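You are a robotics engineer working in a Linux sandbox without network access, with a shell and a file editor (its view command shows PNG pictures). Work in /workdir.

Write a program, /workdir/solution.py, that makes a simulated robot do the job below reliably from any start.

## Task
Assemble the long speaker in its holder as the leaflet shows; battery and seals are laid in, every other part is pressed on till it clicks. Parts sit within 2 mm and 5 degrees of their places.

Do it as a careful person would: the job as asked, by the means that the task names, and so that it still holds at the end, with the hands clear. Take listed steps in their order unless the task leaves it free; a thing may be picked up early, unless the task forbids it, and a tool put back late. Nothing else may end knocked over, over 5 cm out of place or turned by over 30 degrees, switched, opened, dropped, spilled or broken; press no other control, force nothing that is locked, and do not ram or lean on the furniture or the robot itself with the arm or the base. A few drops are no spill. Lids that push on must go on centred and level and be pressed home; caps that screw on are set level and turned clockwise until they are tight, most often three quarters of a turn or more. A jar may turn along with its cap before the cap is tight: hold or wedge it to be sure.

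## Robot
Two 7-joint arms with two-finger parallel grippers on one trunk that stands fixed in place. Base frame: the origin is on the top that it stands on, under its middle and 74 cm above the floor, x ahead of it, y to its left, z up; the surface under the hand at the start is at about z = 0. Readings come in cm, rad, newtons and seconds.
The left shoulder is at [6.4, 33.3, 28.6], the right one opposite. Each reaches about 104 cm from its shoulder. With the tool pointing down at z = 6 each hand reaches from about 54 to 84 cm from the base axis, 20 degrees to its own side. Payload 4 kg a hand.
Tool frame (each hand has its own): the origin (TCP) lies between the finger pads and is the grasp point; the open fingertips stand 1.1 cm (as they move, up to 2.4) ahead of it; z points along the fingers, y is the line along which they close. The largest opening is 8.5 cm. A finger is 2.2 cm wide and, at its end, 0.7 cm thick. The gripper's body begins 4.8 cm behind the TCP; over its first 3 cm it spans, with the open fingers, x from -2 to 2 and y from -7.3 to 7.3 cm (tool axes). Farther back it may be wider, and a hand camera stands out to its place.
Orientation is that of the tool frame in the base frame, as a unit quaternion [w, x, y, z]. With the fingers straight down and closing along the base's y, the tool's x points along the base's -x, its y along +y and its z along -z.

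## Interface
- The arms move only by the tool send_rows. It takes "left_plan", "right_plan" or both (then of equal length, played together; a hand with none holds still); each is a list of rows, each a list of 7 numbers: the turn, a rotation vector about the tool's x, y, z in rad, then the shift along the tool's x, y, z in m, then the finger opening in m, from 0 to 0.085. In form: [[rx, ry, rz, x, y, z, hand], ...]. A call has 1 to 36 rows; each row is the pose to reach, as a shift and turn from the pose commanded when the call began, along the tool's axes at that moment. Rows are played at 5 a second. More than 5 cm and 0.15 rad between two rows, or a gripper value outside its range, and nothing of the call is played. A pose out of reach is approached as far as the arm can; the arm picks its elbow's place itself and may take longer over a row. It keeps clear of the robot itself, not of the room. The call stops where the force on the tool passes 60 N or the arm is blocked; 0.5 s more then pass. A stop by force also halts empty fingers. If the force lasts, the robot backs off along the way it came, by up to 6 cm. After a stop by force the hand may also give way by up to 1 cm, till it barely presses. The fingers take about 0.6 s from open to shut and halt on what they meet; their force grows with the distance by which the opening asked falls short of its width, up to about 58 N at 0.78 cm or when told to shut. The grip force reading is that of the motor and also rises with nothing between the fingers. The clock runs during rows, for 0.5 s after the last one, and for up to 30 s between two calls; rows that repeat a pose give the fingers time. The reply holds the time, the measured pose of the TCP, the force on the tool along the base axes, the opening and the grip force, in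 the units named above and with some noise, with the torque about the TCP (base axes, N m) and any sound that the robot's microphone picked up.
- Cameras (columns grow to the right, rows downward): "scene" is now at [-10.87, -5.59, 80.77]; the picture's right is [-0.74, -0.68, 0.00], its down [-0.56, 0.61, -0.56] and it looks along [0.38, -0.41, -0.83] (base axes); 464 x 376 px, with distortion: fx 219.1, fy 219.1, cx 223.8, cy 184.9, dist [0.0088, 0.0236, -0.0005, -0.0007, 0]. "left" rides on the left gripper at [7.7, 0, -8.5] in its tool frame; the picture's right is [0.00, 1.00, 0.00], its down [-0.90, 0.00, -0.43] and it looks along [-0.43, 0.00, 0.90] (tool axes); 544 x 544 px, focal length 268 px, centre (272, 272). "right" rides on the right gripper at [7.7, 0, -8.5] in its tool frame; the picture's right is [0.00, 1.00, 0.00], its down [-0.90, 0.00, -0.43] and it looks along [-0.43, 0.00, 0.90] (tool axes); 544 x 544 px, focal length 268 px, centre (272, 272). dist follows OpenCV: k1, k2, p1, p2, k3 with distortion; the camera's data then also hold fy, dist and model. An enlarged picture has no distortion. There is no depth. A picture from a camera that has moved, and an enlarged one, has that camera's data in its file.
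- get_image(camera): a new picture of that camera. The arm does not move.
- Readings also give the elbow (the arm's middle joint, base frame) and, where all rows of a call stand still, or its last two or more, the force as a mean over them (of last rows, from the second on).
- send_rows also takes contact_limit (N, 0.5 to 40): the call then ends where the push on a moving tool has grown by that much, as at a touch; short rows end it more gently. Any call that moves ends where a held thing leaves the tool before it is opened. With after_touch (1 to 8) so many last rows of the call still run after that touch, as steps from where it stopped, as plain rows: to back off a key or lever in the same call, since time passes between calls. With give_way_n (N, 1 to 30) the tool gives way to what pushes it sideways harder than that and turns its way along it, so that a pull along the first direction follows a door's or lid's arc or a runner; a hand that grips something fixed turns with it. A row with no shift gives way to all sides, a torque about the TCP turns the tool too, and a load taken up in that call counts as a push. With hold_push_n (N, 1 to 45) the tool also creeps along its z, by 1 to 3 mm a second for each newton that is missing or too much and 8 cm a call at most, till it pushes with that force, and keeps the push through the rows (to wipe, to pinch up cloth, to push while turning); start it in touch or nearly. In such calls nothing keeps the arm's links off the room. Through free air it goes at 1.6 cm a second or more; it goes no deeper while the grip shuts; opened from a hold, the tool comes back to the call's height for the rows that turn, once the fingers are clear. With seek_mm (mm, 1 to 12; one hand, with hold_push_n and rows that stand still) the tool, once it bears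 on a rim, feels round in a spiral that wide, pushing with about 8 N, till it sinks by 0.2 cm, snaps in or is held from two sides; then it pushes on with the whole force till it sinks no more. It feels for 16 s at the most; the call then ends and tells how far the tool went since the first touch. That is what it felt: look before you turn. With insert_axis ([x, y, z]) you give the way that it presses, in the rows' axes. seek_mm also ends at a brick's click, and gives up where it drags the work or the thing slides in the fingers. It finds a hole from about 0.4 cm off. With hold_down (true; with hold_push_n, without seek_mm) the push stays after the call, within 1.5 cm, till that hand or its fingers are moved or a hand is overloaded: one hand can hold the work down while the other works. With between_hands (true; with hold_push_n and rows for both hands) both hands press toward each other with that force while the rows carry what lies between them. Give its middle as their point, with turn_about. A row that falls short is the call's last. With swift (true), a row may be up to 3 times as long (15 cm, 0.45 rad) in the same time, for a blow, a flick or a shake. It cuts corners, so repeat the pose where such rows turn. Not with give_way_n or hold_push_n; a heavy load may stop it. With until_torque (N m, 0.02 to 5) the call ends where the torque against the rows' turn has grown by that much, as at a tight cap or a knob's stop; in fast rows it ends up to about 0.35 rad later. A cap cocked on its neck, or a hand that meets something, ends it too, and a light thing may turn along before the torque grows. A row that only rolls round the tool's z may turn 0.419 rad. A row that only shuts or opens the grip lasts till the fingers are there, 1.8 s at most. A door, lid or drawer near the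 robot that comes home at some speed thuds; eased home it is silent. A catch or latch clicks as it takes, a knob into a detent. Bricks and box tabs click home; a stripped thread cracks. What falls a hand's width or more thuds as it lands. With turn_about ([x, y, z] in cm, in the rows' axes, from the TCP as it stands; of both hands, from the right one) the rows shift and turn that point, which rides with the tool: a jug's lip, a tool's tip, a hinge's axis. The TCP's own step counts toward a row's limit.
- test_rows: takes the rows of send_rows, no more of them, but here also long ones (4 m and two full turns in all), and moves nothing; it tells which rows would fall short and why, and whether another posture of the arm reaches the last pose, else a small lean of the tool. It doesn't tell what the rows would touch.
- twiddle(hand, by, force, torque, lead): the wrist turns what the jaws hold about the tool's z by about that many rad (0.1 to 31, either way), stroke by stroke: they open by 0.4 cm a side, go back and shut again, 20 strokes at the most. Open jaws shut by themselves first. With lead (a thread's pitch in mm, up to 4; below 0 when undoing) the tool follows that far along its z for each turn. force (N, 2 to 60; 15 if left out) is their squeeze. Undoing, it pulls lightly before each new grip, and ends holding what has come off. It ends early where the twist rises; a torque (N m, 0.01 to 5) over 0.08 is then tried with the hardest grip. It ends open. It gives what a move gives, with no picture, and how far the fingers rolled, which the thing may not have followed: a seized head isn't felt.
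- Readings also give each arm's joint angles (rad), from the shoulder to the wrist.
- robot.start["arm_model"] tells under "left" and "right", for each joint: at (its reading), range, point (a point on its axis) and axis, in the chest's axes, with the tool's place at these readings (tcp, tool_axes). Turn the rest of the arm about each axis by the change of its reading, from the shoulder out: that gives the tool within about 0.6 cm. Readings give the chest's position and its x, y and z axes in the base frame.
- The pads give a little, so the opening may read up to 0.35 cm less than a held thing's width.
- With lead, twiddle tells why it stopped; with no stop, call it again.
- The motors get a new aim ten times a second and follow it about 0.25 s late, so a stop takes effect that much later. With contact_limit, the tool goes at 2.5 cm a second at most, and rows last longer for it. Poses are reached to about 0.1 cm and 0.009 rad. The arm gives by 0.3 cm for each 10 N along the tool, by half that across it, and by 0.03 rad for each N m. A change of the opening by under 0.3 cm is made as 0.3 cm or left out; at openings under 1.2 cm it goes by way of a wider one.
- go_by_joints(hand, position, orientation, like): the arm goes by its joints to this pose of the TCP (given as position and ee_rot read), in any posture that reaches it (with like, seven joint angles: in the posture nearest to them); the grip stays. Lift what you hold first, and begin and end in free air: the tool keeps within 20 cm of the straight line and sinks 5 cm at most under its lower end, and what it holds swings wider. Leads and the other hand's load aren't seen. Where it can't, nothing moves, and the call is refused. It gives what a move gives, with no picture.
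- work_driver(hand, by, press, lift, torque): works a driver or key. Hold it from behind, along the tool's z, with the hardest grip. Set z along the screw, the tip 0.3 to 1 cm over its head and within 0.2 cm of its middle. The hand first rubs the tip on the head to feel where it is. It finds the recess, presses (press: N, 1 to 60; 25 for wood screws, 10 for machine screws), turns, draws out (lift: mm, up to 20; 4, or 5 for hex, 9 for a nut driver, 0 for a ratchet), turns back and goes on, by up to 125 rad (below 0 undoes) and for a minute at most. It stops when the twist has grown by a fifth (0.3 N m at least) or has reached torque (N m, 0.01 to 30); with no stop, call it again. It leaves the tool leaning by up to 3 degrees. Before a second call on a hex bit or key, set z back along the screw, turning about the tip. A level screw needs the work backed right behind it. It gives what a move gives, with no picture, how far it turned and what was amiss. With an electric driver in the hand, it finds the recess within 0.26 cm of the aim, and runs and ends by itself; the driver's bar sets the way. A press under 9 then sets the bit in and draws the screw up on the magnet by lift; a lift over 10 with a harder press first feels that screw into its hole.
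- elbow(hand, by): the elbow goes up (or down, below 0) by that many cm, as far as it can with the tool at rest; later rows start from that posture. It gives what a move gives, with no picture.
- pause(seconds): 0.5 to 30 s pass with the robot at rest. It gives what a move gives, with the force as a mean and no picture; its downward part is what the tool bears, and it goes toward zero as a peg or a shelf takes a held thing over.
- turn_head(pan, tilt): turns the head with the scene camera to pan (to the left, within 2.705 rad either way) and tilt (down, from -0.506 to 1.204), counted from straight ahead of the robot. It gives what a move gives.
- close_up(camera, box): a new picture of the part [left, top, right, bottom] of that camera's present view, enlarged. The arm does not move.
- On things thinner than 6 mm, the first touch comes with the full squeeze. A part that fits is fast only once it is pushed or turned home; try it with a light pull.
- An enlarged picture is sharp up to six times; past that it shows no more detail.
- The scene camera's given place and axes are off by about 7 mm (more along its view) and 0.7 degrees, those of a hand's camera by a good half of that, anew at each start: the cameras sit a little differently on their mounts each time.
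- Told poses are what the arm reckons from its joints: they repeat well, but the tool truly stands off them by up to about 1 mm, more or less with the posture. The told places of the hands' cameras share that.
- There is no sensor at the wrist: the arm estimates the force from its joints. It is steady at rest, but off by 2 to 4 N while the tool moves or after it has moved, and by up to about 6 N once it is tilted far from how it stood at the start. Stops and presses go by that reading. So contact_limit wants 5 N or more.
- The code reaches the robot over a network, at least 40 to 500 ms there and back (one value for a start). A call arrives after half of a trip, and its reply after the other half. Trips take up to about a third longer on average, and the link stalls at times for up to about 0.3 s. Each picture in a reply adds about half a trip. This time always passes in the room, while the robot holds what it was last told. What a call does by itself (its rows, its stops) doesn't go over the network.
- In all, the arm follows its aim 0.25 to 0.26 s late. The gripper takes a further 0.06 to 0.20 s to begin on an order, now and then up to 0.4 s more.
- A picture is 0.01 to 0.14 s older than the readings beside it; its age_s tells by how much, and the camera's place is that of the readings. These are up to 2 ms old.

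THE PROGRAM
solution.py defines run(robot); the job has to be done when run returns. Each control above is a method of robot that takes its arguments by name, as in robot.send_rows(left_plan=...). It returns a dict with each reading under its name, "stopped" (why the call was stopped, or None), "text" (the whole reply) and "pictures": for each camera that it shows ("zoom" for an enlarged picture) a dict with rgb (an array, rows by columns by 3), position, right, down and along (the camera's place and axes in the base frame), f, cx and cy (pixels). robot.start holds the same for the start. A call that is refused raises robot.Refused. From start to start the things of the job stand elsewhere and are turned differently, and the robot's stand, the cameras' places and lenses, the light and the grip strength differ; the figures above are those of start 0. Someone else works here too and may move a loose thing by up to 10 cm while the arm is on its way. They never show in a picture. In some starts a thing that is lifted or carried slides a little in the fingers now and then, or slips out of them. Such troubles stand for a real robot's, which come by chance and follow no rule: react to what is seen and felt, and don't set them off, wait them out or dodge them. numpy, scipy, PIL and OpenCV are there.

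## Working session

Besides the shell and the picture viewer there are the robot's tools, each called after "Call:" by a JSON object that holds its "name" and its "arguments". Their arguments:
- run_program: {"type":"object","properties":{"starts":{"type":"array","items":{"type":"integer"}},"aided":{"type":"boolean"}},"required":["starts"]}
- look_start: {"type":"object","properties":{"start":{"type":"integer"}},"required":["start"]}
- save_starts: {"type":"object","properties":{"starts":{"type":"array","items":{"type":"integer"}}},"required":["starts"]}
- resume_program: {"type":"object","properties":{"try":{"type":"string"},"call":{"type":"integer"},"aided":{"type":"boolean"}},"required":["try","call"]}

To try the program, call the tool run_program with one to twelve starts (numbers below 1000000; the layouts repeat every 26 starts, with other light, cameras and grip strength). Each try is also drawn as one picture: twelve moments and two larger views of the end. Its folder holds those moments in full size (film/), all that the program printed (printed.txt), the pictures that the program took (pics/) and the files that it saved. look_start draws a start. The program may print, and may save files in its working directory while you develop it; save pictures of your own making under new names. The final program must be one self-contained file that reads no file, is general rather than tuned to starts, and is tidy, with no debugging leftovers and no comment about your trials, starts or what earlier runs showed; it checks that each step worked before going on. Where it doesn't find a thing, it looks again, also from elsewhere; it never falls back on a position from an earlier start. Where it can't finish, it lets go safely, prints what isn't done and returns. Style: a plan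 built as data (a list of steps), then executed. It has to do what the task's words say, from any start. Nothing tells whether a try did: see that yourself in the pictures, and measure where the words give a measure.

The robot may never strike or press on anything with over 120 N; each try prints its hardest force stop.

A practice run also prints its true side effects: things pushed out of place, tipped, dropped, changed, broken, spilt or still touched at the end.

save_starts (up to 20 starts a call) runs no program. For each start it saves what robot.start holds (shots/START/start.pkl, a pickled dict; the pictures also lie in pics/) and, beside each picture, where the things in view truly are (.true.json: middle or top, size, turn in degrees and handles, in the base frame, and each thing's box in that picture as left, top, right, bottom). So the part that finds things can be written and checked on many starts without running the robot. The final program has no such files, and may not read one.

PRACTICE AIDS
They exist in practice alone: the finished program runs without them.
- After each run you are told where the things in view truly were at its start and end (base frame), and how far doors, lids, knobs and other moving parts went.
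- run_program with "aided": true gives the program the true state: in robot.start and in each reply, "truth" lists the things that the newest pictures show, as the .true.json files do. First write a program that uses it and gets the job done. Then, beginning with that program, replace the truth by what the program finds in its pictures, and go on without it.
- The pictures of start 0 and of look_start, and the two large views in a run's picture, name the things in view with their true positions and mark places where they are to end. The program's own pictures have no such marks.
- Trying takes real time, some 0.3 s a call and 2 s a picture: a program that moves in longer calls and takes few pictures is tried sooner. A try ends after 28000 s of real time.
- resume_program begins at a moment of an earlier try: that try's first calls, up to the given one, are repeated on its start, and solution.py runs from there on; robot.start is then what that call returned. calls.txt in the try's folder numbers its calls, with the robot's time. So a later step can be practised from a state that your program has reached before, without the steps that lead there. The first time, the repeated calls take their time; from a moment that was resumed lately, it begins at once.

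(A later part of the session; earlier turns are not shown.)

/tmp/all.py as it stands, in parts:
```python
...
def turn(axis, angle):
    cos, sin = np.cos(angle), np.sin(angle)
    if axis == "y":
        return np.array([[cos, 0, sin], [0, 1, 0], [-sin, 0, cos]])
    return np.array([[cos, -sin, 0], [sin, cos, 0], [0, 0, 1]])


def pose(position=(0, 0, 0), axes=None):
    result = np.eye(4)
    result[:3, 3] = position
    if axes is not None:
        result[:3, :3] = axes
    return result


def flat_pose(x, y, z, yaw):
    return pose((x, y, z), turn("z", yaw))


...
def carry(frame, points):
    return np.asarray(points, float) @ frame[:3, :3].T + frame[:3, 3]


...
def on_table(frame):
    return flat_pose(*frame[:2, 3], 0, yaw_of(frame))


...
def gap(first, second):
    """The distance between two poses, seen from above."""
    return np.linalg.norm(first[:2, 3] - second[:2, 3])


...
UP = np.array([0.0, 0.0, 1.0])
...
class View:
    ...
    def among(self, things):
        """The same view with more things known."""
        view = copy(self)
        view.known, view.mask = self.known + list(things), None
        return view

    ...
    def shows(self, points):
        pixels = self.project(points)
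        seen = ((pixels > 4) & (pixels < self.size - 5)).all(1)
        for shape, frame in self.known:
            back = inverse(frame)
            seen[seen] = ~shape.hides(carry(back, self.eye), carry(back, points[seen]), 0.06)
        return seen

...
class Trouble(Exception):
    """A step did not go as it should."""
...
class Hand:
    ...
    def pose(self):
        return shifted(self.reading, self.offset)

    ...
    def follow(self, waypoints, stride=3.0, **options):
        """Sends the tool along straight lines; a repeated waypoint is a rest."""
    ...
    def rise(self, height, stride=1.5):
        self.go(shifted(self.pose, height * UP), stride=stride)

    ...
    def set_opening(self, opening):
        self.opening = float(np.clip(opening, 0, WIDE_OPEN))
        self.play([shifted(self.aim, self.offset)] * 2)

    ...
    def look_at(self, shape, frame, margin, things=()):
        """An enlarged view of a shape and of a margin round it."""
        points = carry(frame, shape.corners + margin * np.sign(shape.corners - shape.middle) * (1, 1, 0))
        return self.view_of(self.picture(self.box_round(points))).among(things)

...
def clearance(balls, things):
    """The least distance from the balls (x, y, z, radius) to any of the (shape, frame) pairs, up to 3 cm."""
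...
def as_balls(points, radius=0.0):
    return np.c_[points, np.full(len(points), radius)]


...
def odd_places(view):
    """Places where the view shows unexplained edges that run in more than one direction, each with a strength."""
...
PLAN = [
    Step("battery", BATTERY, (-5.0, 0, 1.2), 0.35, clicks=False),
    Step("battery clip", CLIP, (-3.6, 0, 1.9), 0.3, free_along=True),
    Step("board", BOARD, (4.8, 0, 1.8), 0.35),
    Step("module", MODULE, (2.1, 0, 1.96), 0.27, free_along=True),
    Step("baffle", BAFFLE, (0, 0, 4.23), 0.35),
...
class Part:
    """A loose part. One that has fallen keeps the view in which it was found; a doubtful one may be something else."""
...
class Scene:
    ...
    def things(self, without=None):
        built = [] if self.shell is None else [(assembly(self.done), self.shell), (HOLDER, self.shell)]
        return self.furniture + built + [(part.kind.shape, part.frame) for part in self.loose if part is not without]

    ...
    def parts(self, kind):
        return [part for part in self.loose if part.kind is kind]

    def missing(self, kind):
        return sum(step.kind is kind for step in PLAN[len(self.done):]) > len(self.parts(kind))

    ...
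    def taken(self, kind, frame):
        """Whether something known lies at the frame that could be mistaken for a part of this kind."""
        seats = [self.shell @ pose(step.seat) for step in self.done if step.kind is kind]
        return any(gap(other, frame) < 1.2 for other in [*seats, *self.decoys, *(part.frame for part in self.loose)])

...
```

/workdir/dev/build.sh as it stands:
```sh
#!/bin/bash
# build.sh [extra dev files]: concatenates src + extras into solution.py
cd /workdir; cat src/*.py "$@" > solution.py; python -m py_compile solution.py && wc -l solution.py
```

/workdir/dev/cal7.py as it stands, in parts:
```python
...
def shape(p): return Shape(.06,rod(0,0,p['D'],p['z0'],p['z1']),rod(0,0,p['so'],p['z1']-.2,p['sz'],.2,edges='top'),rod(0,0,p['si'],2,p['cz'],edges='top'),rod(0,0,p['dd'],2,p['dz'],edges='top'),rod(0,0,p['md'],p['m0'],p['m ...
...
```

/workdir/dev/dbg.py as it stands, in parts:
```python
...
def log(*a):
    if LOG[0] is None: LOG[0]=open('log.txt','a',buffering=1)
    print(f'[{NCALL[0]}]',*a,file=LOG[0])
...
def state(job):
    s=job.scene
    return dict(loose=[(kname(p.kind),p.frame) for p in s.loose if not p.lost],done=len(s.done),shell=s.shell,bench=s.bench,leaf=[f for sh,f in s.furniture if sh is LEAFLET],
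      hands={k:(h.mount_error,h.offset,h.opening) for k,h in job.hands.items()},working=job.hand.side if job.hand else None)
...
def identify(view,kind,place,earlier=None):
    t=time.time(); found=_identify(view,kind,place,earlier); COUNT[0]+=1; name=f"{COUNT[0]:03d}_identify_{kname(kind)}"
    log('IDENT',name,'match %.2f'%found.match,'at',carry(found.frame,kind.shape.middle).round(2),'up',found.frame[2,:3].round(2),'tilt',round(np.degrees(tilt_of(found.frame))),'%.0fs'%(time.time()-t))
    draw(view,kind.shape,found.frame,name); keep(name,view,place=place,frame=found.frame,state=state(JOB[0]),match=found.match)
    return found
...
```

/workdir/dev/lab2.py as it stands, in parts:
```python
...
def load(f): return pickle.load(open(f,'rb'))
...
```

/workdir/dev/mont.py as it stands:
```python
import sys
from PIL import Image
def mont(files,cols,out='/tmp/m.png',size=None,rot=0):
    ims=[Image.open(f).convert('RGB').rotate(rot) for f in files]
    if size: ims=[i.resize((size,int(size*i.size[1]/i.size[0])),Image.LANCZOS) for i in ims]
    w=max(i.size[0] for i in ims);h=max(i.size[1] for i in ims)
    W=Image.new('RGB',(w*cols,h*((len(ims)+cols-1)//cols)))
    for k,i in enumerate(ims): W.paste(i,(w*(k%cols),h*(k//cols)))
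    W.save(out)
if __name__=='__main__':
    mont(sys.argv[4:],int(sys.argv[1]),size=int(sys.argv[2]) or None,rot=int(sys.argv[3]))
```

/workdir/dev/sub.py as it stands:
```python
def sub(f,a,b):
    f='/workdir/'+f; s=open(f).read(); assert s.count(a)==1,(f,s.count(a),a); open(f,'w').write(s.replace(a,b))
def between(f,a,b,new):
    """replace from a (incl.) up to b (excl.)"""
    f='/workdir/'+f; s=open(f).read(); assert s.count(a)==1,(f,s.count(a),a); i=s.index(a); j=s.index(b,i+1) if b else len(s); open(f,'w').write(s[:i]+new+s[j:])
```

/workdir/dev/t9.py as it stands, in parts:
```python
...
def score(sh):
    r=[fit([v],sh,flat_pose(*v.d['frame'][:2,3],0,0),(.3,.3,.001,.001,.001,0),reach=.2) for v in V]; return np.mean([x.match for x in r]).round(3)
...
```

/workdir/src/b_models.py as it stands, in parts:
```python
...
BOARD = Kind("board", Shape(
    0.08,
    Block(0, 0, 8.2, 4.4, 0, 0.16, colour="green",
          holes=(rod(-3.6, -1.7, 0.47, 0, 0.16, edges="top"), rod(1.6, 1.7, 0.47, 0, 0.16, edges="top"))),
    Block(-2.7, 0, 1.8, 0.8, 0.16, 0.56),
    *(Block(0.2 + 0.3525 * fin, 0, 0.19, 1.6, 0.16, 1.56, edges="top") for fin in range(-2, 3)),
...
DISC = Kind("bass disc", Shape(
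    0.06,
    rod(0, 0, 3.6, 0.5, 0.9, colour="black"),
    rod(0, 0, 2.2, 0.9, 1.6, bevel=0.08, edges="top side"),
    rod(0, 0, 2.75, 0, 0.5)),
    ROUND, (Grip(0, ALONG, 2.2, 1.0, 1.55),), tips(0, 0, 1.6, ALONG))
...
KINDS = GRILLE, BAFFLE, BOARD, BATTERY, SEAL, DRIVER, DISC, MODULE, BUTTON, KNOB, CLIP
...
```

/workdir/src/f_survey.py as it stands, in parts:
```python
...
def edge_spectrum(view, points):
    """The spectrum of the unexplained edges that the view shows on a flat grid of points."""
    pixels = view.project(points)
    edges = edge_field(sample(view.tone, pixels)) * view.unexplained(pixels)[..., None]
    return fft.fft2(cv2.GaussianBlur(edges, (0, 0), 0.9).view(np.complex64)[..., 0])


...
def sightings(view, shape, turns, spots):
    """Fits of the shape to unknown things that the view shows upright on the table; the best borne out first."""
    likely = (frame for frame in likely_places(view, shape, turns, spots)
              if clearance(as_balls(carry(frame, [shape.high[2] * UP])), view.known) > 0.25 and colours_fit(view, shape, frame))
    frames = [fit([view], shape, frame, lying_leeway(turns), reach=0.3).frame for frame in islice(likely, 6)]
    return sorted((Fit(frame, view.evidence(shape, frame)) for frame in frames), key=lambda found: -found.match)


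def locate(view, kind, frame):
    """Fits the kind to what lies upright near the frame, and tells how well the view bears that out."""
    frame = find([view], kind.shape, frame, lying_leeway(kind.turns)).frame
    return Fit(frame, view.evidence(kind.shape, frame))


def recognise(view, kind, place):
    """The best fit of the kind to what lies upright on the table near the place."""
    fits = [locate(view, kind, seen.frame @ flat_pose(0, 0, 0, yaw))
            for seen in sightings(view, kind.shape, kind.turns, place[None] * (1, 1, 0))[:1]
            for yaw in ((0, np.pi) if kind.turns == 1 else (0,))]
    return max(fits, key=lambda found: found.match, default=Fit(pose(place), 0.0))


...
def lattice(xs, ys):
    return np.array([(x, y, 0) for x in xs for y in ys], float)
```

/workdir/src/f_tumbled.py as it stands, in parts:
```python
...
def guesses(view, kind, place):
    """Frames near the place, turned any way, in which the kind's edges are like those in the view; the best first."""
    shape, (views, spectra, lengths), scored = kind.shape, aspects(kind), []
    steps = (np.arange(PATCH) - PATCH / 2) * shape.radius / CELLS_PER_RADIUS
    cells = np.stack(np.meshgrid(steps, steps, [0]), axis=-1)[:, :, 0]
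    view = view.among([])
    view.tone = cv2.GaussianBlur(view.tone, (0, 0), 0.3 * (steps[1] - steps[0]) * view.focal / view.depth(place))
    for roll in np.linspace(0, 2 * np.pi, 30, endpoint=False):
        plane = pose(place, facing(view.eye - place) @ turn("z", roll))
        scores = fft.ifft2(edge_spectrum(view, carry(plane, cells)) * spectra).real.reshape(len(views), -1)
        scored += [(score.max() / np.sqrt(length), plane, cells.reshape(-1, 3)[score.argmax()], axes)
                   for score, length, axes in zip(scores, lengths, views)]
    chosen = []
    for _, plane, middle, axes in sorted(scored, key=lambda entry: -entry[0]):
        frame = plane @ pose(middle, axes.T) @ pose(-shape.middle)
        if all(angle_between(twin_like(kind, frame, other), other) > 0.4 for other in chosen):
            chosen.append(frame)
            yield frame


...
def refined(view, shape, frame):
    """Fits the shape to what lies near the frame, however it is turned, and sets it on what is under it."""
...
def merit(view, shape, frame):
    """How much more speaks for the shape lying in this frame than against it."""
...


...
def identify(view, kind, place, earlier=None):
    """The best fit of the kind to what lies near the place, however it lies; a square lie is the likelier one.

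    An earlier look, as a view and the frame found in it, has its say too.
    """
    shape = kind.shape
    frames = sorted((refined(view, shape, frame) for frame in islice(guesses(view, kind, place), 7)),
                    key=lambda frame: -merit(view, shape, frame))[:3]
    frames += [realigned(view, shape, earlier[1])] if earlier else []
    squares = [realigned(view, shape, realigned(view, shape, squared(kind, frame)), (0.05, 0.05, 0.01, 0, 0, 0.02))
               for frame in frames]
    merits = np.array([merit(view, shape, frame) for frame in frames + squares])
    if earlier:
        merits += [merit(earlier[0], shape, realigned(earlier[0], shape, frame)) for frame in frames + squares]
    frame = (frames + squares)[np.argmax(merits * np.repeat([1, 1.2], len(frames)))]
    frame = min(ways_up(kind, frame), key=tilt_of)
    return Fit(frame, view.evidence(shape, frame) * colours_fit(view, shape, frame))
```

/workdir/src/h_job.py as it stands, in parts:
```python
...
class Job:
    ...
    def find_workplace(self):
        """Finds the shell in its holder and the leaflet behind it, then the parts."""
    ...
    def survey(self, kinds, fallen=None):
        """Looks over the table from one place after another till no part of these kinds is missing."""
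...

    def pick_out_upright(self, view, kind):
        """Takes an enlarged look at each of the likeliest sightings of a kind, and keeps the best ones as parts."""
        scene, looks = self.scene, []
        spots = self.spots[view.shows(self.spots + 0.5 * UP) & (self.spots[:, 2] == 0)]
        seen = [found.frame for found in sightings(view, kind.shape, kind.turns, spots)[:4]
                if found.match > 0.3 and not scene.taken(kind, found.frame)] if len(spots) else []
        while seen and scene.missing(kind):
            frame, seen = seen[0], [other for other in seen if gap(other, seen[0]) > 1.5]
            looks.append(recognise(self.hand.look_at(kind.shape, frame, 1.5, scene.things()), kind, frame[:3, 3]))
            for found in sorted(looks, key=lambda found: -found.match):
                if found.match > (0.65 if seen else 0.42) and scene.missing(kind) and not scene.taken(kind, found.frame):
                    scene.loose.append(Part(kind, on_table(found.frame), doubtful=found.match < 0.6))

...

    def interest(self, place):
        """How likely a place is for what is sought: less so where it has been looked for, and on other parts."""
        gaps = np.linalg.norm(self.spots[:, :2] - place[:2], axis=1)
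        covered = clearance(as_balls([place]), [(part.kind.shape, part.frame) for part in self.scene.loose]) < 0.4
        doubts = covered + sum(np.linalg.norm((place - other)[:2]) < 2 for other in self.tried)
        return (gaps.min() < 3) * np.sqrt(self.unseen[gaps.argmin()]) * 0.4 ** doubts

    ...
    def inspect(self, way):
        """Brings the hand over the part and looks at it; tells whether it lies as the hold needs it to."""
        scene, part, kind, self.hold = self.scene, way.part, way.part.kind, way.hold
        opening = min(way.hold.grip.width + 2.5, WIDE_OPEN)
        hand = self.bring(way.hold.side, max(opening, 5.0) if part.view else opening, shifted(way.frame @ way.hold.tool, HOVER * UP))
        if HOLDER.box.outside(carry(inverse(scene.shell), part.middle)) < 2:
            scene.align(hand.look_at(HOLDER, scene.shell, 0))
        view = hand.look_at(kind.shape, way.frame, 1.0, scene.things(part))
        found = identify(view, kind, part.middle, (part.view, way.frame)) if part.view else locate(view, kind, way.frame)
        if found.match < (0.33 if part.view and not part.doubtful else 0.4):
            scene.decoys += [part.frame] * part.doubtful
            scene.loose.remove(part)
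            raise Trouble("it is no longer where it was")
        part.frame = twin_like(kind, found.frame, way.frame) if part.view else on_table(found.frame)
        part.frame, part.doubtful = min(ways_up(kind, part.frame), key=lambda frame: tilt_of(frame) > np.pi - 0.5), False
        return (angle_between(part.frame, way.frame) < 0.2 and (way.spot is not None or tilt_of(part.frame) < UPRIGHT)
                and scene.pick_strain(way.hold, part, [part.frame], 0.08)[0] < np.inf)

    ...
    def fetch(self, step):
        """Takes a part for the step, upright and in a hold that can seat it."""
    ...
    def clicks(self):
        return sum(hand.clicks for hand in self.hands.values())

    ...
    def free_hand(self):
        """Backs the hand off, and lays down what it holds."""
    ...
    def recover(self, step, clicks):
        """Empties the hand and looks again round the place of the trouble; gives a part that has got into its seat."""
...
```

View /tmp/m.png

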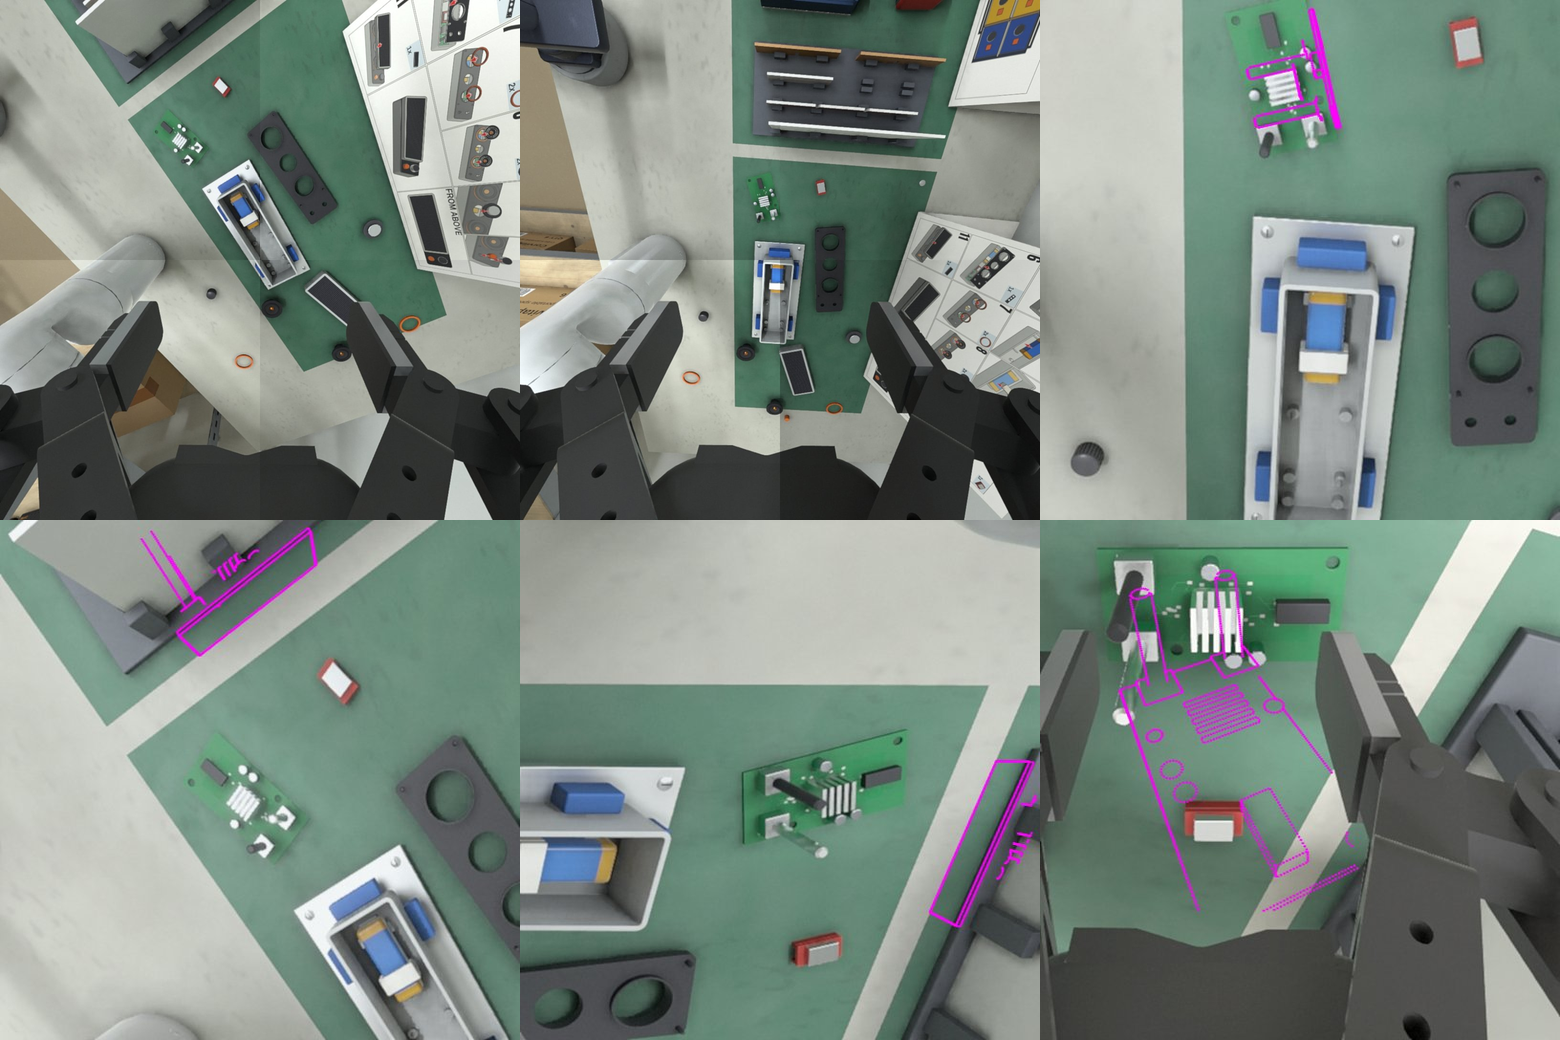

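```bash
cd /workdir && cat dev/t24.py; cat dev/t25.py | head -30
```

```text
# any-orientation identify on kept zooms: (file, kind, true middle)
exec(open('/workdir/dev/lab2.py').read())
def aligned(v,s):
    sh=Shape(.15,*assembly(s.done).blocks,*HOLDER.blocks)
    f=find([v],sh,s.shell,(.25,.25,.02,0,0,.003),grain=.08)
    if f.match>.4: s.shell=on_table(f.frame)
    return f.match
cases=[('044_start38/034',CLIP,(28.9,-37.4,3.5)),('044_start38/051',CLIP,(28.9,-37.2,3.5)),('044_start38/062',CLIP,(28.9,-37.2,3.5)),('044_start37/036',CLIP,(29,-34,2.8)),
('044_start36/102',DISC,(24.5,-53.1,.8)),('044_start36/104',DISC,(24.6,-53.1,.8)),('044_start36/118',DISC,(29.7,-60,1.8)),('043_start32/004',CLIP,(19.8,-9.6,1.9)),('043_start32/010',CLIP,(19.7,-9.7,1.9)),
('042_start29/008',CLIP,(18.2,-25.9,.7)),('042_start29/011',CLIP,(13.4,-24.2,.7)),('044_start36/093',DRIVER,(15.9,-54.9,1.2)),('044_start36/071',SEAL,(48.1,-59.8,.2)),('044_start38/035',CLIP,(33,-50,1.2)),('044_start38/039',CLIP,(25,-29.2,1.2)),('044_start36/108',DISC,(32.8,-50.7,1.2))]
fs=[]
for n,k,mid in cases:
    if len(sys.argv)>1 and not any(a in n for a in sys.argv[1:]): continue
    f=glob.glob(f'/workdir/runs/{n}_*.pkl')[0]; v=kept(f); s=scene_of(v.d['state']); s.loose=[p for p in s.loose if p.kind is not k or np.linalg.norm(p.frame[:2,3]-mid[:2])>2.5]
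    t=time.time(); m=aligned(v,s); v=v.among(s.things()); t1=time.time()
    place=np.array(mid,float)+(.3,-.3,0) if v.eye[2]<25 else v.spot_behind(v.project(np.array(mid,float)+(.4,-.3,0)))
    best=identify(v,k,place)
    if len(sys.argv)>1:
        for g in islice(guesses(v,k,place),10):
            r=refined(v,k.shape,g); nn,w,_=v.support(k.shape,r); print('   ',g[2,:3].round(2),r[2,:3].round(2),carry(r,k.shape.middle).round(2),'%.1f %.2f n %.1f'%(merit(v,k.shape,r),v.evidence(k.shape,r),len(w)*k.shape.spacing),np.histogram(w,5,(0,1))[0])
    print(n,k.name,'al %.2f %.1fs'%(m,t1-t),'%.1fs'%(time.time()-t1),'mid',carry(best.frame,k.shape.middle).round(2),'up',best.frame[2,:3].round(2),'%.2f/%.1f'%(best.match,merit(v,k.shape,best.frame)))
    fs.append(overlay(v,[(k.shape,best.frame)],f'/tmp/k{len(fs)}.png'))
os.system('python dev/mont.py 4 400 0 '+' '.join(fs))
# odd places on kept overviews
exec(open('/workdir/dev/lab2.py').read())
def aligned(v,s):
    sh=Shape(.15,*assembly(s.done).blocks,*HOLDER.blocks)
    f=find([v],sh,s.shell,(.25,.25,.02,0,0,.003),grain=.08)
    if f.match>.4: s.shell=on_table(f.frame)
    return f.match
cases=[('044_start38/033',CLIP,(28.9,-37.4,3.5)),('044_start37/035',CLIP,(29,-34,2.8)),('044_start36/101',DISC,(24.5,-53.1,.8)),('044_start36/106',DISC,(29.7,-60,1.8)),('043_start32/003',CLIP,(19.8,-9.6,1.9)),
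('042_start29/001',CLIP,(18.2,-25.9,.7)),('044_start36/092',DRIVER,(15.9,-54.9,1.2)),('044_start36/070',SEAL,(48.1,-59.8,.2)),('044_start35/030',BATTERY,(19.6,-48.8,1.2))]
fs=[]
for n,k,mid in cases:
    f=glob.glob(f'/workdir/runs/{n}_*.pkl')[0]; v=kept(f); s=scene_of(v.d['state']); s.loose=[p for p in s.loose if p.kind is not k or np.linalg.norm(p.frame[:2,3]-mid[:2])>12]
    t=time.time(); m=aligned(v,s)
    for p in s.loose:
        w=v.among(s.things(p))
        if w.shows(carry(p.frame,p.kind.shape.corners)).mean()>.4:
            r=locate(w,p.kind,p.frame)
            if r.match>.3: p.frame=r.frame
    v=v.among(s.things()); t1=time.time()
    P=odd_places(v); P.sort(key=lambda p:-p[1])
    P=[p for p in P if clearance(as_balls([p[0]]),[*s.furniture,v.known[0]])>1]
    print(n,k.name,'al %.2f %.1fs %.1fs'%(m,t1-t,time.time()-t1),len(P),' '.join('%s%d@%.0f'%('*' if np.linalg.norm(p[:2]-mid[:2])<k.shape.radius+.6 else '',q*1000,np.linalg.norm(p[:2]-mid[:2])) for p,q in P[:16]))
    im=(255*(v.rgb/255.)**.7).astype(np.uint8)
    for p,q in P: cv2.circle(im,tuple(v.project(p).astype(int).tolist()),int(4+q*400),(255,0,255),2)
    Image.fromarray(im).save(f'/tmp/k{len(fs)}.png'); fs.append(f'/tmp/k{len(fs)}.png')
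os.system('python dev/mont.py 3 540 0 '+' '.join(fs))
```

```bash
cd /workdir && python - <<'EOF'
import sys; sys.path.insert(0,'dev')
from sub import *
sub('src/f_tumbled.py','''    view = view.among([])
''','''    view, near = view.among([]), np.linalg.norm(cells, axis=2) < shape.radius + 0.5
''')
sub('src/f_tumbled.py','''scores = fft.ifft2(edge_spectrum(view, carry(plane, cells)) * spectra).real.reshape(len(views), -1)
        scored += [(score.max() / np.sqrt(length), plane, cells.reshape(-1, 3)[score.argmax()], axes)''','''scores = fft.ifft2(edge_spectrum(view, carry(plane, cells)) * spectra).real[:, near]
        scored += [(score.max() / np.sqrt(length), plane, cells[near][score.argmax()], axes)''')
sub('src/f_tumbled.py','''    frames = sorted((refined(view, shape, frame) for frame in islice(guesses(view, kind, place), 7)),
                    key=lambda frame: -merit(view, shape, frame))[:3]
''','''    frames = [recognise(view, kind, place).frame, *(refined(view, shape, frame) for frame in islice(guesses(view, kind, place), 7))]
    frames = sorted(frames, key=lambda frame: -merit(view, shape, frame))[:3]
''')
sub('src/f_survey.py','''    fits = [locate(view, kind, seen.frame @ flat_pose(0, 0, 0, yaw))
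            for seen in sightings(view, kind.shape, kind.turns, place[None] * (1, 1, 0))[:1]
''','''    spots = place * (1, 1, 0) + lattice(*[np.linspace(-0.6, 0.6, 5) * kind.shape.radius] * 2)
    fits = [locate(view, kind, seen.frame @ flat_pose(0, 0, 0, yaw))
            for seen in sightings(view, kind.shape, kind.turns, spots)[:1]
''')
sub('src/h_job.py','''            scene.decoys += [part.frame] * part.doubtful
''','''            scene.decoys += [part.frame] if part.doubtful else []
''')
sub('dev/t24.py',"('044_start36/108',DISC,(32.8,-50.7,1.2))]","('044_start36/108',DISC,(32.8,-50.7,1.2)),('045_start40/039',BOARD,(25.6,-20.1,1)),('045_start40/046',BOARD,(25.6,-20.1,1)),('045_start40/053',BOARD,(25.6,-20.1,1))]")
EOF
python dev/t24.py; python - <<'EOF'
import pickle
for n in('039','040','041','042','043','046','053'):
    print(n,pickle.load(open(f'/workdir/runs/045_start40/{n}_identify_board.pkl','rb'))['place'])
EOF
```

```text
044_start38/034 clip al 0.60 0.7s 9.5s mid [ 28.84 -37.43   3.5 ] up [-1.  0.  0.] 0.56/6.6
044_start38/051 clip al 0.50 0.4s 9.7s mid [ 29.29 -36.75   3.52] up [-0.09  0.01 -1.  ] 0.00/3.2
044_start38/062 clip al 0.50 0.4s 9.1s mid [ 28.93 -37.15   3.5 ] up [ 1.  0. -0.] 0.33/2.6
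044_start37/036 clip al 0.52 0.7s 9.6s mid [ 29.13 -34.23   2.4 ] up [-0. -0.  1.] 0.71/6.0
044_start36/102 bass disc al 0.55 1.8s 7.9s mid [ 24.49 -53.09   0.87] up [ 0. -0. -1.] 0.71/10.4
044_start36/104 bass disc al 0.52 1.8s 8.5s mid [ 24.63 -53.21   0.87] up [-0.  0. -1.] 0.48/5.2
044_start36/118 bass disc al 0.57 1.7s 6.9s mid [ 29.57 -60.04   1.8 ] up [ 0.77  0.64 -0.  ] 0.68/11.2
043_start32/004 clip al 0.57 0.6s 10.4s mid [19.71 -9.63  1.89] up [-1.  0. -0.] 0.63/8.5
043_start32/010 clip al 0.53 0.6s 11.6s mid [19.65 -9.63  2.08] up [-0.93 -0.    0.38] 0.53/6.8
042_start29/008 clip al 0.00 0.1s 8.3s mid [ 18.21 -25.86   0.7 ] up [ 1. -0.  0.] 0.53/6.1
042_start29/011 clip al 0.00 0.0s 7.9s mid [ 13.42 -24.24   0.65] up [-0. -0.  1.] 0.69/8.7
044_start36/093 driver al 0.00 0.3s 8.0s mid [ 15.86 -54.89   1.22] up [-0.  0.  1.] 0.73/16.8
044_start36/071 seal al 0.00 0.2s 7.5s mid [ 48.13 -59.8    0.2 ] up [ 0. -0.  1.] 0.74/17.3
044_start38/035 clip al 0.71 0.6s 10.1s mid [ 32.82 -46.4    3.87] up [0.35 0.57 0.74] 0.13/0.3
044_start38/039 clip al 0.56 0.5s 9.0s mid [ 27.8  -29.42   3.93] up [-0.07  0.96 -0.29] 0.52/3.8
044_start36/108 bass disc al 0.49 1.9s 14.6s mid [ 30.12 -52.13   2.39] up [ 0.91 -0.15 -0.4 ] 0.04/-0.3
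045_start40/039 board al 0.64 0.6s 11.5s mid [ 25.46 -20.4    2.18] up [0. 0. 1.] 0.69/37.6
045_start40/046 board al 0.72 0.5s 13.5s mid [ 25.56 -20.23   2.17] up [0. 0. 1.] 0.76/45.7
045_start40/053 board al 0.64 0.7s 11.0s mid [ 25.55 -20.39   2.18] up [0. 0. 1.] 0.72/39.4
039 [ 27.03008322 -22.50304627   0.        ]
040 [ 30.50422384 -29.98456447   1.39443633]
041 [ 20.28917802 -14.12709483   0.        ]
042 [ 28.2636097  -39.1789763    1.39443633]
043 [ 54.43779985 -77.09809551   0.        ]
046 [ 25.20440436 -20.38321433   0.        ]
053 [ 26.8220635  -30.65632576   0.93003918]
```

View /tmp/m.png

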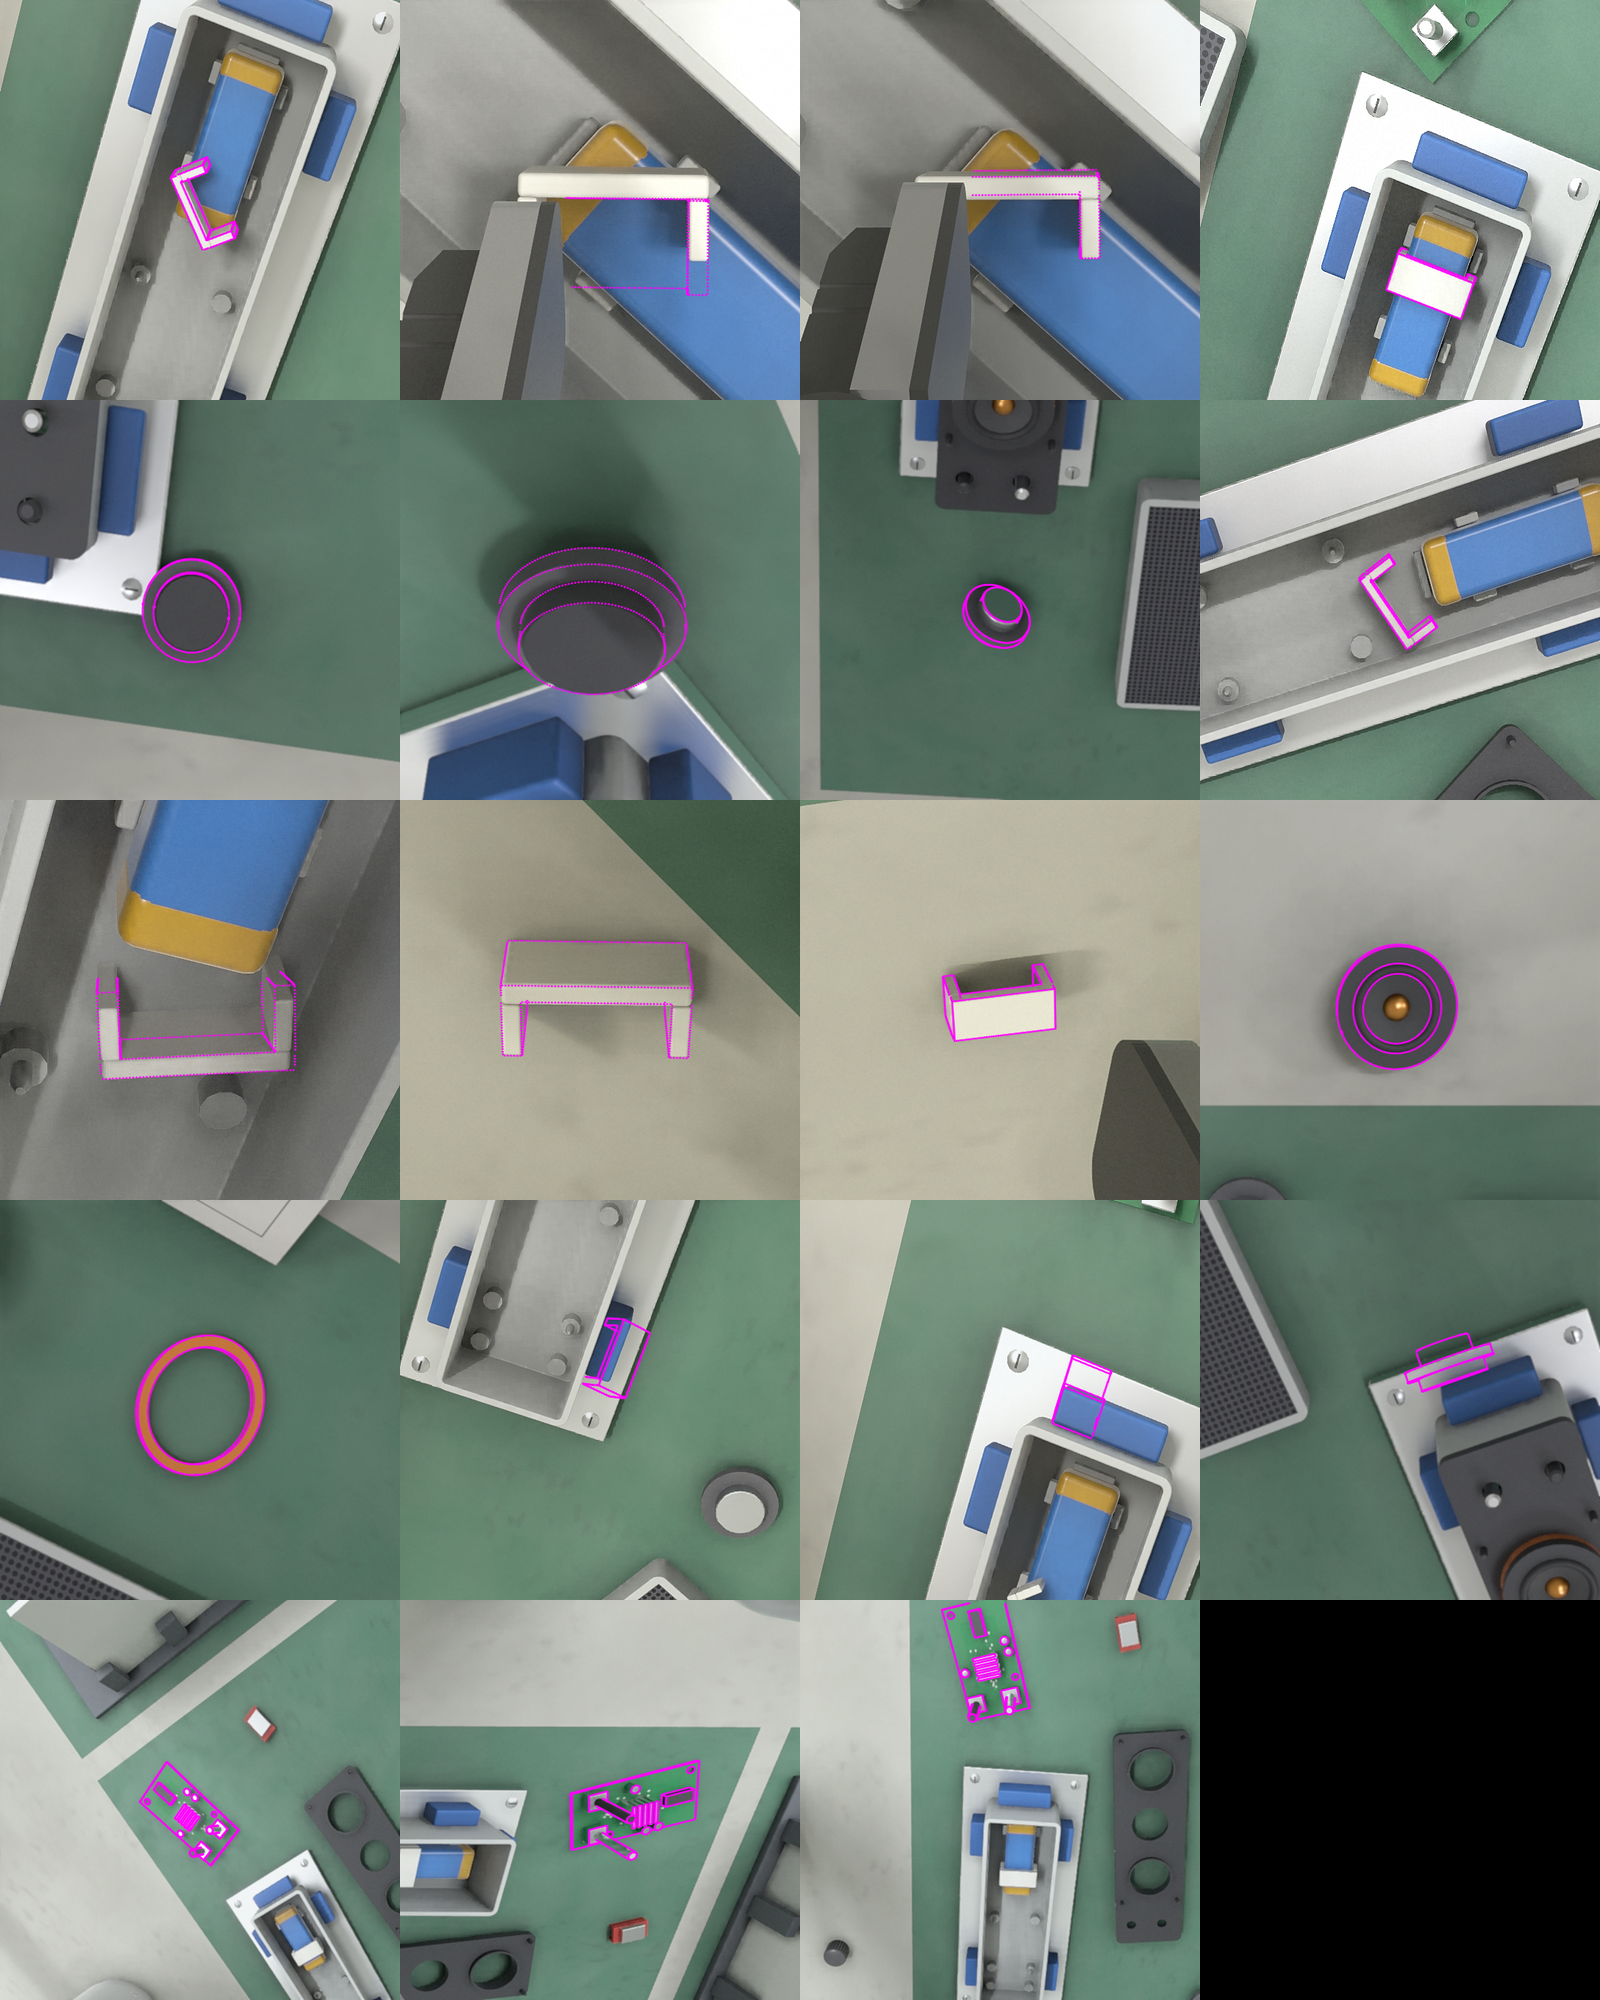

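```bash
cd /workdir && python - <<'EOF'
import sys; sys.path.insert(0,'dev')
from sub import *
between('src/h_job.py','    def pick_out_upright(self','    def interest(self','''    def seen_upright(self, view, kind):
        """The likeliest sightings of a kind that stands on the table."""
        spots = self.spots[view.shows(self.spots + 0.5 * UP) & (self.spots[:, 2] == 0)]
        return [found for found in (sightings(view, kind.shape, kind.turns, spots)[:4] if len(spots) else [])
                if found.match > 0.3 and not self.scene.taken(kind, found.frame)]

    def pick_out_upright(self, view, kind):
        """Takes an enlarged look at each of the likeliest sightings of a kind, and keeps the best ones as parts."""
        scene, looks, seen = self.scene, [], [found.frame for found in self.seen_upright(view, kind)]
        while seen and scene.missing(kind):
            frame, seen = seen[0], [other for other in seen if gap(other, seen[0]) > 1.5]
            looks.append(recognise(self.hand.look_at(kind.shape, frame, 1.5, scene.things()), kind, frame[:3, 3]))
            for found in sorted(looks, key=lambda found: -found.match):
                if found.match > (0.65 if seen else 0.42) and scene.missing(kind) and not scene.taken(kind, found.frame):
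                    scene.loose.append(Part(kind, on_table(found.frame), doubtful=found.match < 0.6))

    def pick_out_fallen(self, view, kind):
        """Takes an enlarged look at the oddest places in the view, and keeps what looks most like the kind."""
        scene, looks = self.scene, []
        fixed, reach = [view.known[0], *scene.furniture], kind.shape.radius
        places = [(carry(found.frame, kind.shape.middle), found.match - 0.45) for found in self.seen_upright(view, kind)]
        places += [(place, strength) for place, strength in odd_places(view) if clearance(as_balls([place]), fixed) > 0.8]
        places = [(place, strength * self.interest(place)) for place, strength in places]
        places = [place for place, interest in sorted(places, key=lambda pair: -pair[1]) if interest > 0]
        while places and len(looks) < 5 and all(found.match < 0.55 for found, _ in looks):
            place, places = places[0], [other for other in places if np.linalg.norm((other - places[0])[:2]) > reach]
            self.tried.append(place)
            close = self.hand.look_at(kind.shape, pose(place), min(1.5 * reach, reach + 2), scene.things())
            found = identify(close, kind, place)
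            looks.append((replace(found, match=found.match * (not scene.taken(kind, found.frame))), close))
        for found, close in sorted(looks, key=lambda look: -look[0].match)[:1]:
            if found.match > 0.42:
                scene.loose.append(Part(kind, found.frame, close, doubtful=found.match < 0.55))

''')
EOF
cat > dev/tort.py <<'EOF'

# practice only: drop parts on the table and see whether they are taken up again upright
def torture(robot):
    job=Job(robot); job.find_workplace(); job.survey(KINDS)
    start=int(os.getcwd().split('start')[-1]) if 'start' in os.getcwd() else 0
    log('cwd',os.getcwd())
    for name,height,tip in TESTS(robot):
        step=next(s for s in PLAN if s.name==name); dropped=False; t0=NCALL[0]; job.failed_holds=[]; log('TEST',name,height,tip); notes=[]
        pickle.dump(state(job),open(f'state_{NCALL[0]}.pkl','wb'))
        for attempt in range(6):
            try:
                if attempt: job.recover(step,job.clicks())
                part=job.fetch(step); hand=job.hand
                if dropped:
                    job.free_hand(); print(name,'OK',attempt,NCALL[0]-t0,notes); break
                hand.rise(height); dropped=True
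                if tip: hand.follow([hand.pose@pose(axes=turn('y',tip))]*2)
                log('DROP',part.frame[:3,3].round(1)); w=hand.opening; hand.part=None
                hand.set_opening(hand.width+2.5); hand.part=part; hand.set_opening(w); raise Trouble('test drop')
            except Trouble as e:
                log('TROUBLE',e); notes.append(str(e)[:30])
                if notes.count('it is not to be found')+notes.count('no hand can take it from where')>1: print(name,'LOST',notes); break
        else: print(name,'FAILED',notes)
_run=torture
SETS=[[('first driver',2,.6),('battery clip',2,.8),('module',2,.8),('knob',2,.7),('battery',2.5,.8)],
      [('bass disc',2,.8),('button',2,.7),('board',3,.7),('first seal',3,.7),('first driver',3,0),('grille',3,.7)]]
def TESTS(robot):
    try: k=len(os.listdir('/workdir/dev/tick')); os.mkdir(f'/workdir/dev/tick/{k}')
    except Exception as e: log(e); k=int(robot.start['left_position'][0]*100)
    return SETS[k%len(SETS)]
EOF
rm -rf dev/tick; mkdir dev/tick; dev/build.sh dev/dbg.py dev/tort.py
```

```text
2286 solution.py
```

Call:
{"name": "run_program", "arguments": {"starts": [40,39]}}

```text
start 40: the program ran to its end; ended at 1526 s after 469 calls; force stops 0; side effects: none; picture: runs/046_start40/film.png
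truly, at the start (base frame, cm): battery pack middle [47.9, -35.3, 0.8], turned -130.0 degrees; orange seal middle [47.2, -75.6, 0.2], turned -100.0 degrees; orange seal middle [9.0, -66.9, 0.2], turned -8.0 degrees; white battery clip middle [20.7, -48.9, 0.7], turned 151.0 degrees; circuit board middle [17.8, -34.4, 2.2], turned -61.0 degrees; red wireless module middle [35.4, -17.4, 0.5], turned 107.0 degrees; black baffle middle [39.4, -33.8, 0.9], turned -82.0 degrees; bar driver middle [23.0, -55.4, 1.3], turned -101.0 degrees; bar driver middle [30.8, -74.3, 1.3], turned -137.0 degrees; silver bass disc middle [47.5, -50.0, 0.8], turned -55.0 degrees; ribbed volume knob middle [13.4, -46.8, 0.8], turned 170.0 degrees; orange power button middle [34.6, -80.3, 0.6], turned -168.0 degrees; long grille middle [35.7, -61.6, 0.8], turned -72.0 degrees; header card middle [36.5, -8.8, 7.4], turned -180.0 degrees; short divider middle [43.6, 0.8, 2.1], turned -180.0 degrees; long divider middle [36.5, -5.6, 2.1], turned -180.0 degrees
truly, at the end (base frame, cm): battery pack middle [47.9, -35.3, 0.8], turned -130.0 degrees; orange seal middle [12.9, -60.2, 0.2], turned -109.0 degrees; circuit board middle [24.8, -20.2, 2.2], turned -88.0 degrees; red wireless module middle [35.4, -17.4, 0.5], turned 107.0 degrees; black baffle middle [39.4, -33.8, 0.9], turned -82.0 degrees; bar driver middle [20.8, -64.2, 1.3], turned -48.0 degrees; bar driver middle [28.8, -72.1, 1.3], turned -78.0 degrees; silver bass disc middle [40.8, -52.1, 0.8], turned -51.0 degrees; orange power button middle [28.9, -64.1, 0.6], turned -129.0 degrees; long grille middle [12.9, -76.0, 0.8], turned -111.0 degrees; long grey shell middle [29.0, -40.0, 2.8], turned -90.0 degrees
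bass disc OK 2 54 ['it is no longer where it was', 'it is not between the fingers']
button OK 3 112 ['it is not between the fingers', 'the fingers meet something', 'the fingers meet something']
board OK 1 69 ['it is not between the fingers']
first seal OK 1 42 ['it is not between the fingers']
first driver OK 2 115 ['it is not between the fingers', 'it is no longer where it was']
grille OK 1 42 ['it is not between the fingers']
real 1611 calls 469

start 39: the program ran to its end; ended at 983 s after 372 calls; force stops 1, the hardest at 96 N; side effects: none; picture: runs/046_start39/film.png
truly, at the start (base frame, cm): battery pack middle [27.9, -30.3, 0.8], turned -101.0 degrees; orange seal middle [24.8, -95.3, 0.2], turned -151.0 degrees; orange seal middle [44.0, -90.2, 0.2], turned 64.0 degrees; circuit board middle [15.0, -46.7, 2.2], turned 40.0 degrees; red wireless module middle [34.6, -25.7, 0.5], turned 32.0 degrees; black baffle middle [45.5, -38.1, 0.9], turned -91.0 degrees; bar driver middle [40.1, -59.8, 1.3], turned -79.0 degrees; bar driver middle [31.0, -70.9, 1.3], turned 166.0 degrees; silver bass disc middle [43.6, -73.5, 0.8], turned 123.0 degrees; ribbed volume knob middle [16.1, -57.0, 0.8], turned -72.0 degrees; long grille middle [13.4, -67.2, 0.8], turned -139.0 degrees; header card middle [36.5, -18.8, 7.4], turned -180.0 degrees; short divider middle [43.6, -9.2, 2.1], turned -180.0 degrees; small red speaker middle [44.5, 0.0, 3.4], turned -86.0 degrees; long divider middle [36.5, -15.6, 2.1], turned -180.0 degrees; price card middle [30.0, -12.4, 2.4], turned -180.0 degrees
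truly, at the end (base frame, cm): battery pack middle [45.2, -54.0, 0.8], turned 14.0 degrees; circuit board middle [14.9, -46.7, 2.2], turned 41.0 degrees; red wireless module middle [37.2, -34.0, 0.5], turned -149.0 degrees; black baffle middle [45.5, -38.1, 0.9], turned -91.0 degrees; bar driver middle [41.3, -62.0, 1.3], turned -93.0 degrees; bar driver middle [31.0, -70.9, 1.3], turned 166.0 degrees; silver bass disc middle [43.6, -73.5, 0.8], turned 123.0 degrees; orange power button middle [38.0, -53.6, 0.6], turned -5.0 degrees; long grille middle [13.4, -67.2, 0.8], turned -139.0 degrees; leaflet middle [63.2, -49.5, 13.3], turned -90.0 degrees; long grey shell middle [29.0, -50.0, 2.8], turned -90.0 degrees; header card middle [36.5, -18.8, 7.4], turned -180.0 degrees; long divider middle [36.5, -15.6, 2.1], turned -180.0 degrees; short divider middle [43.6, -9.2, 2.1], turned -180.0 degrees; price card middle [30.0, -12.4, 2.4], turned -180.0 degrees
first driver OK 1 38 ['it is not between the fingers']
battery clip OK 1 125 ['it is not between the fingers']
module OK 1 56 ['it is not between the fingers']
knob FAILED ['it is not between the fingers', 'the right hand did not arrive:', 'there is no place to lay it do', 'there is no place to lay it do', 'there is no place to lay it do', 'there is no place to lay it do']
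battery OK 2 69 ['it is not between the fingers', 'it is not between the fingers']
real 1034 calls 372
```

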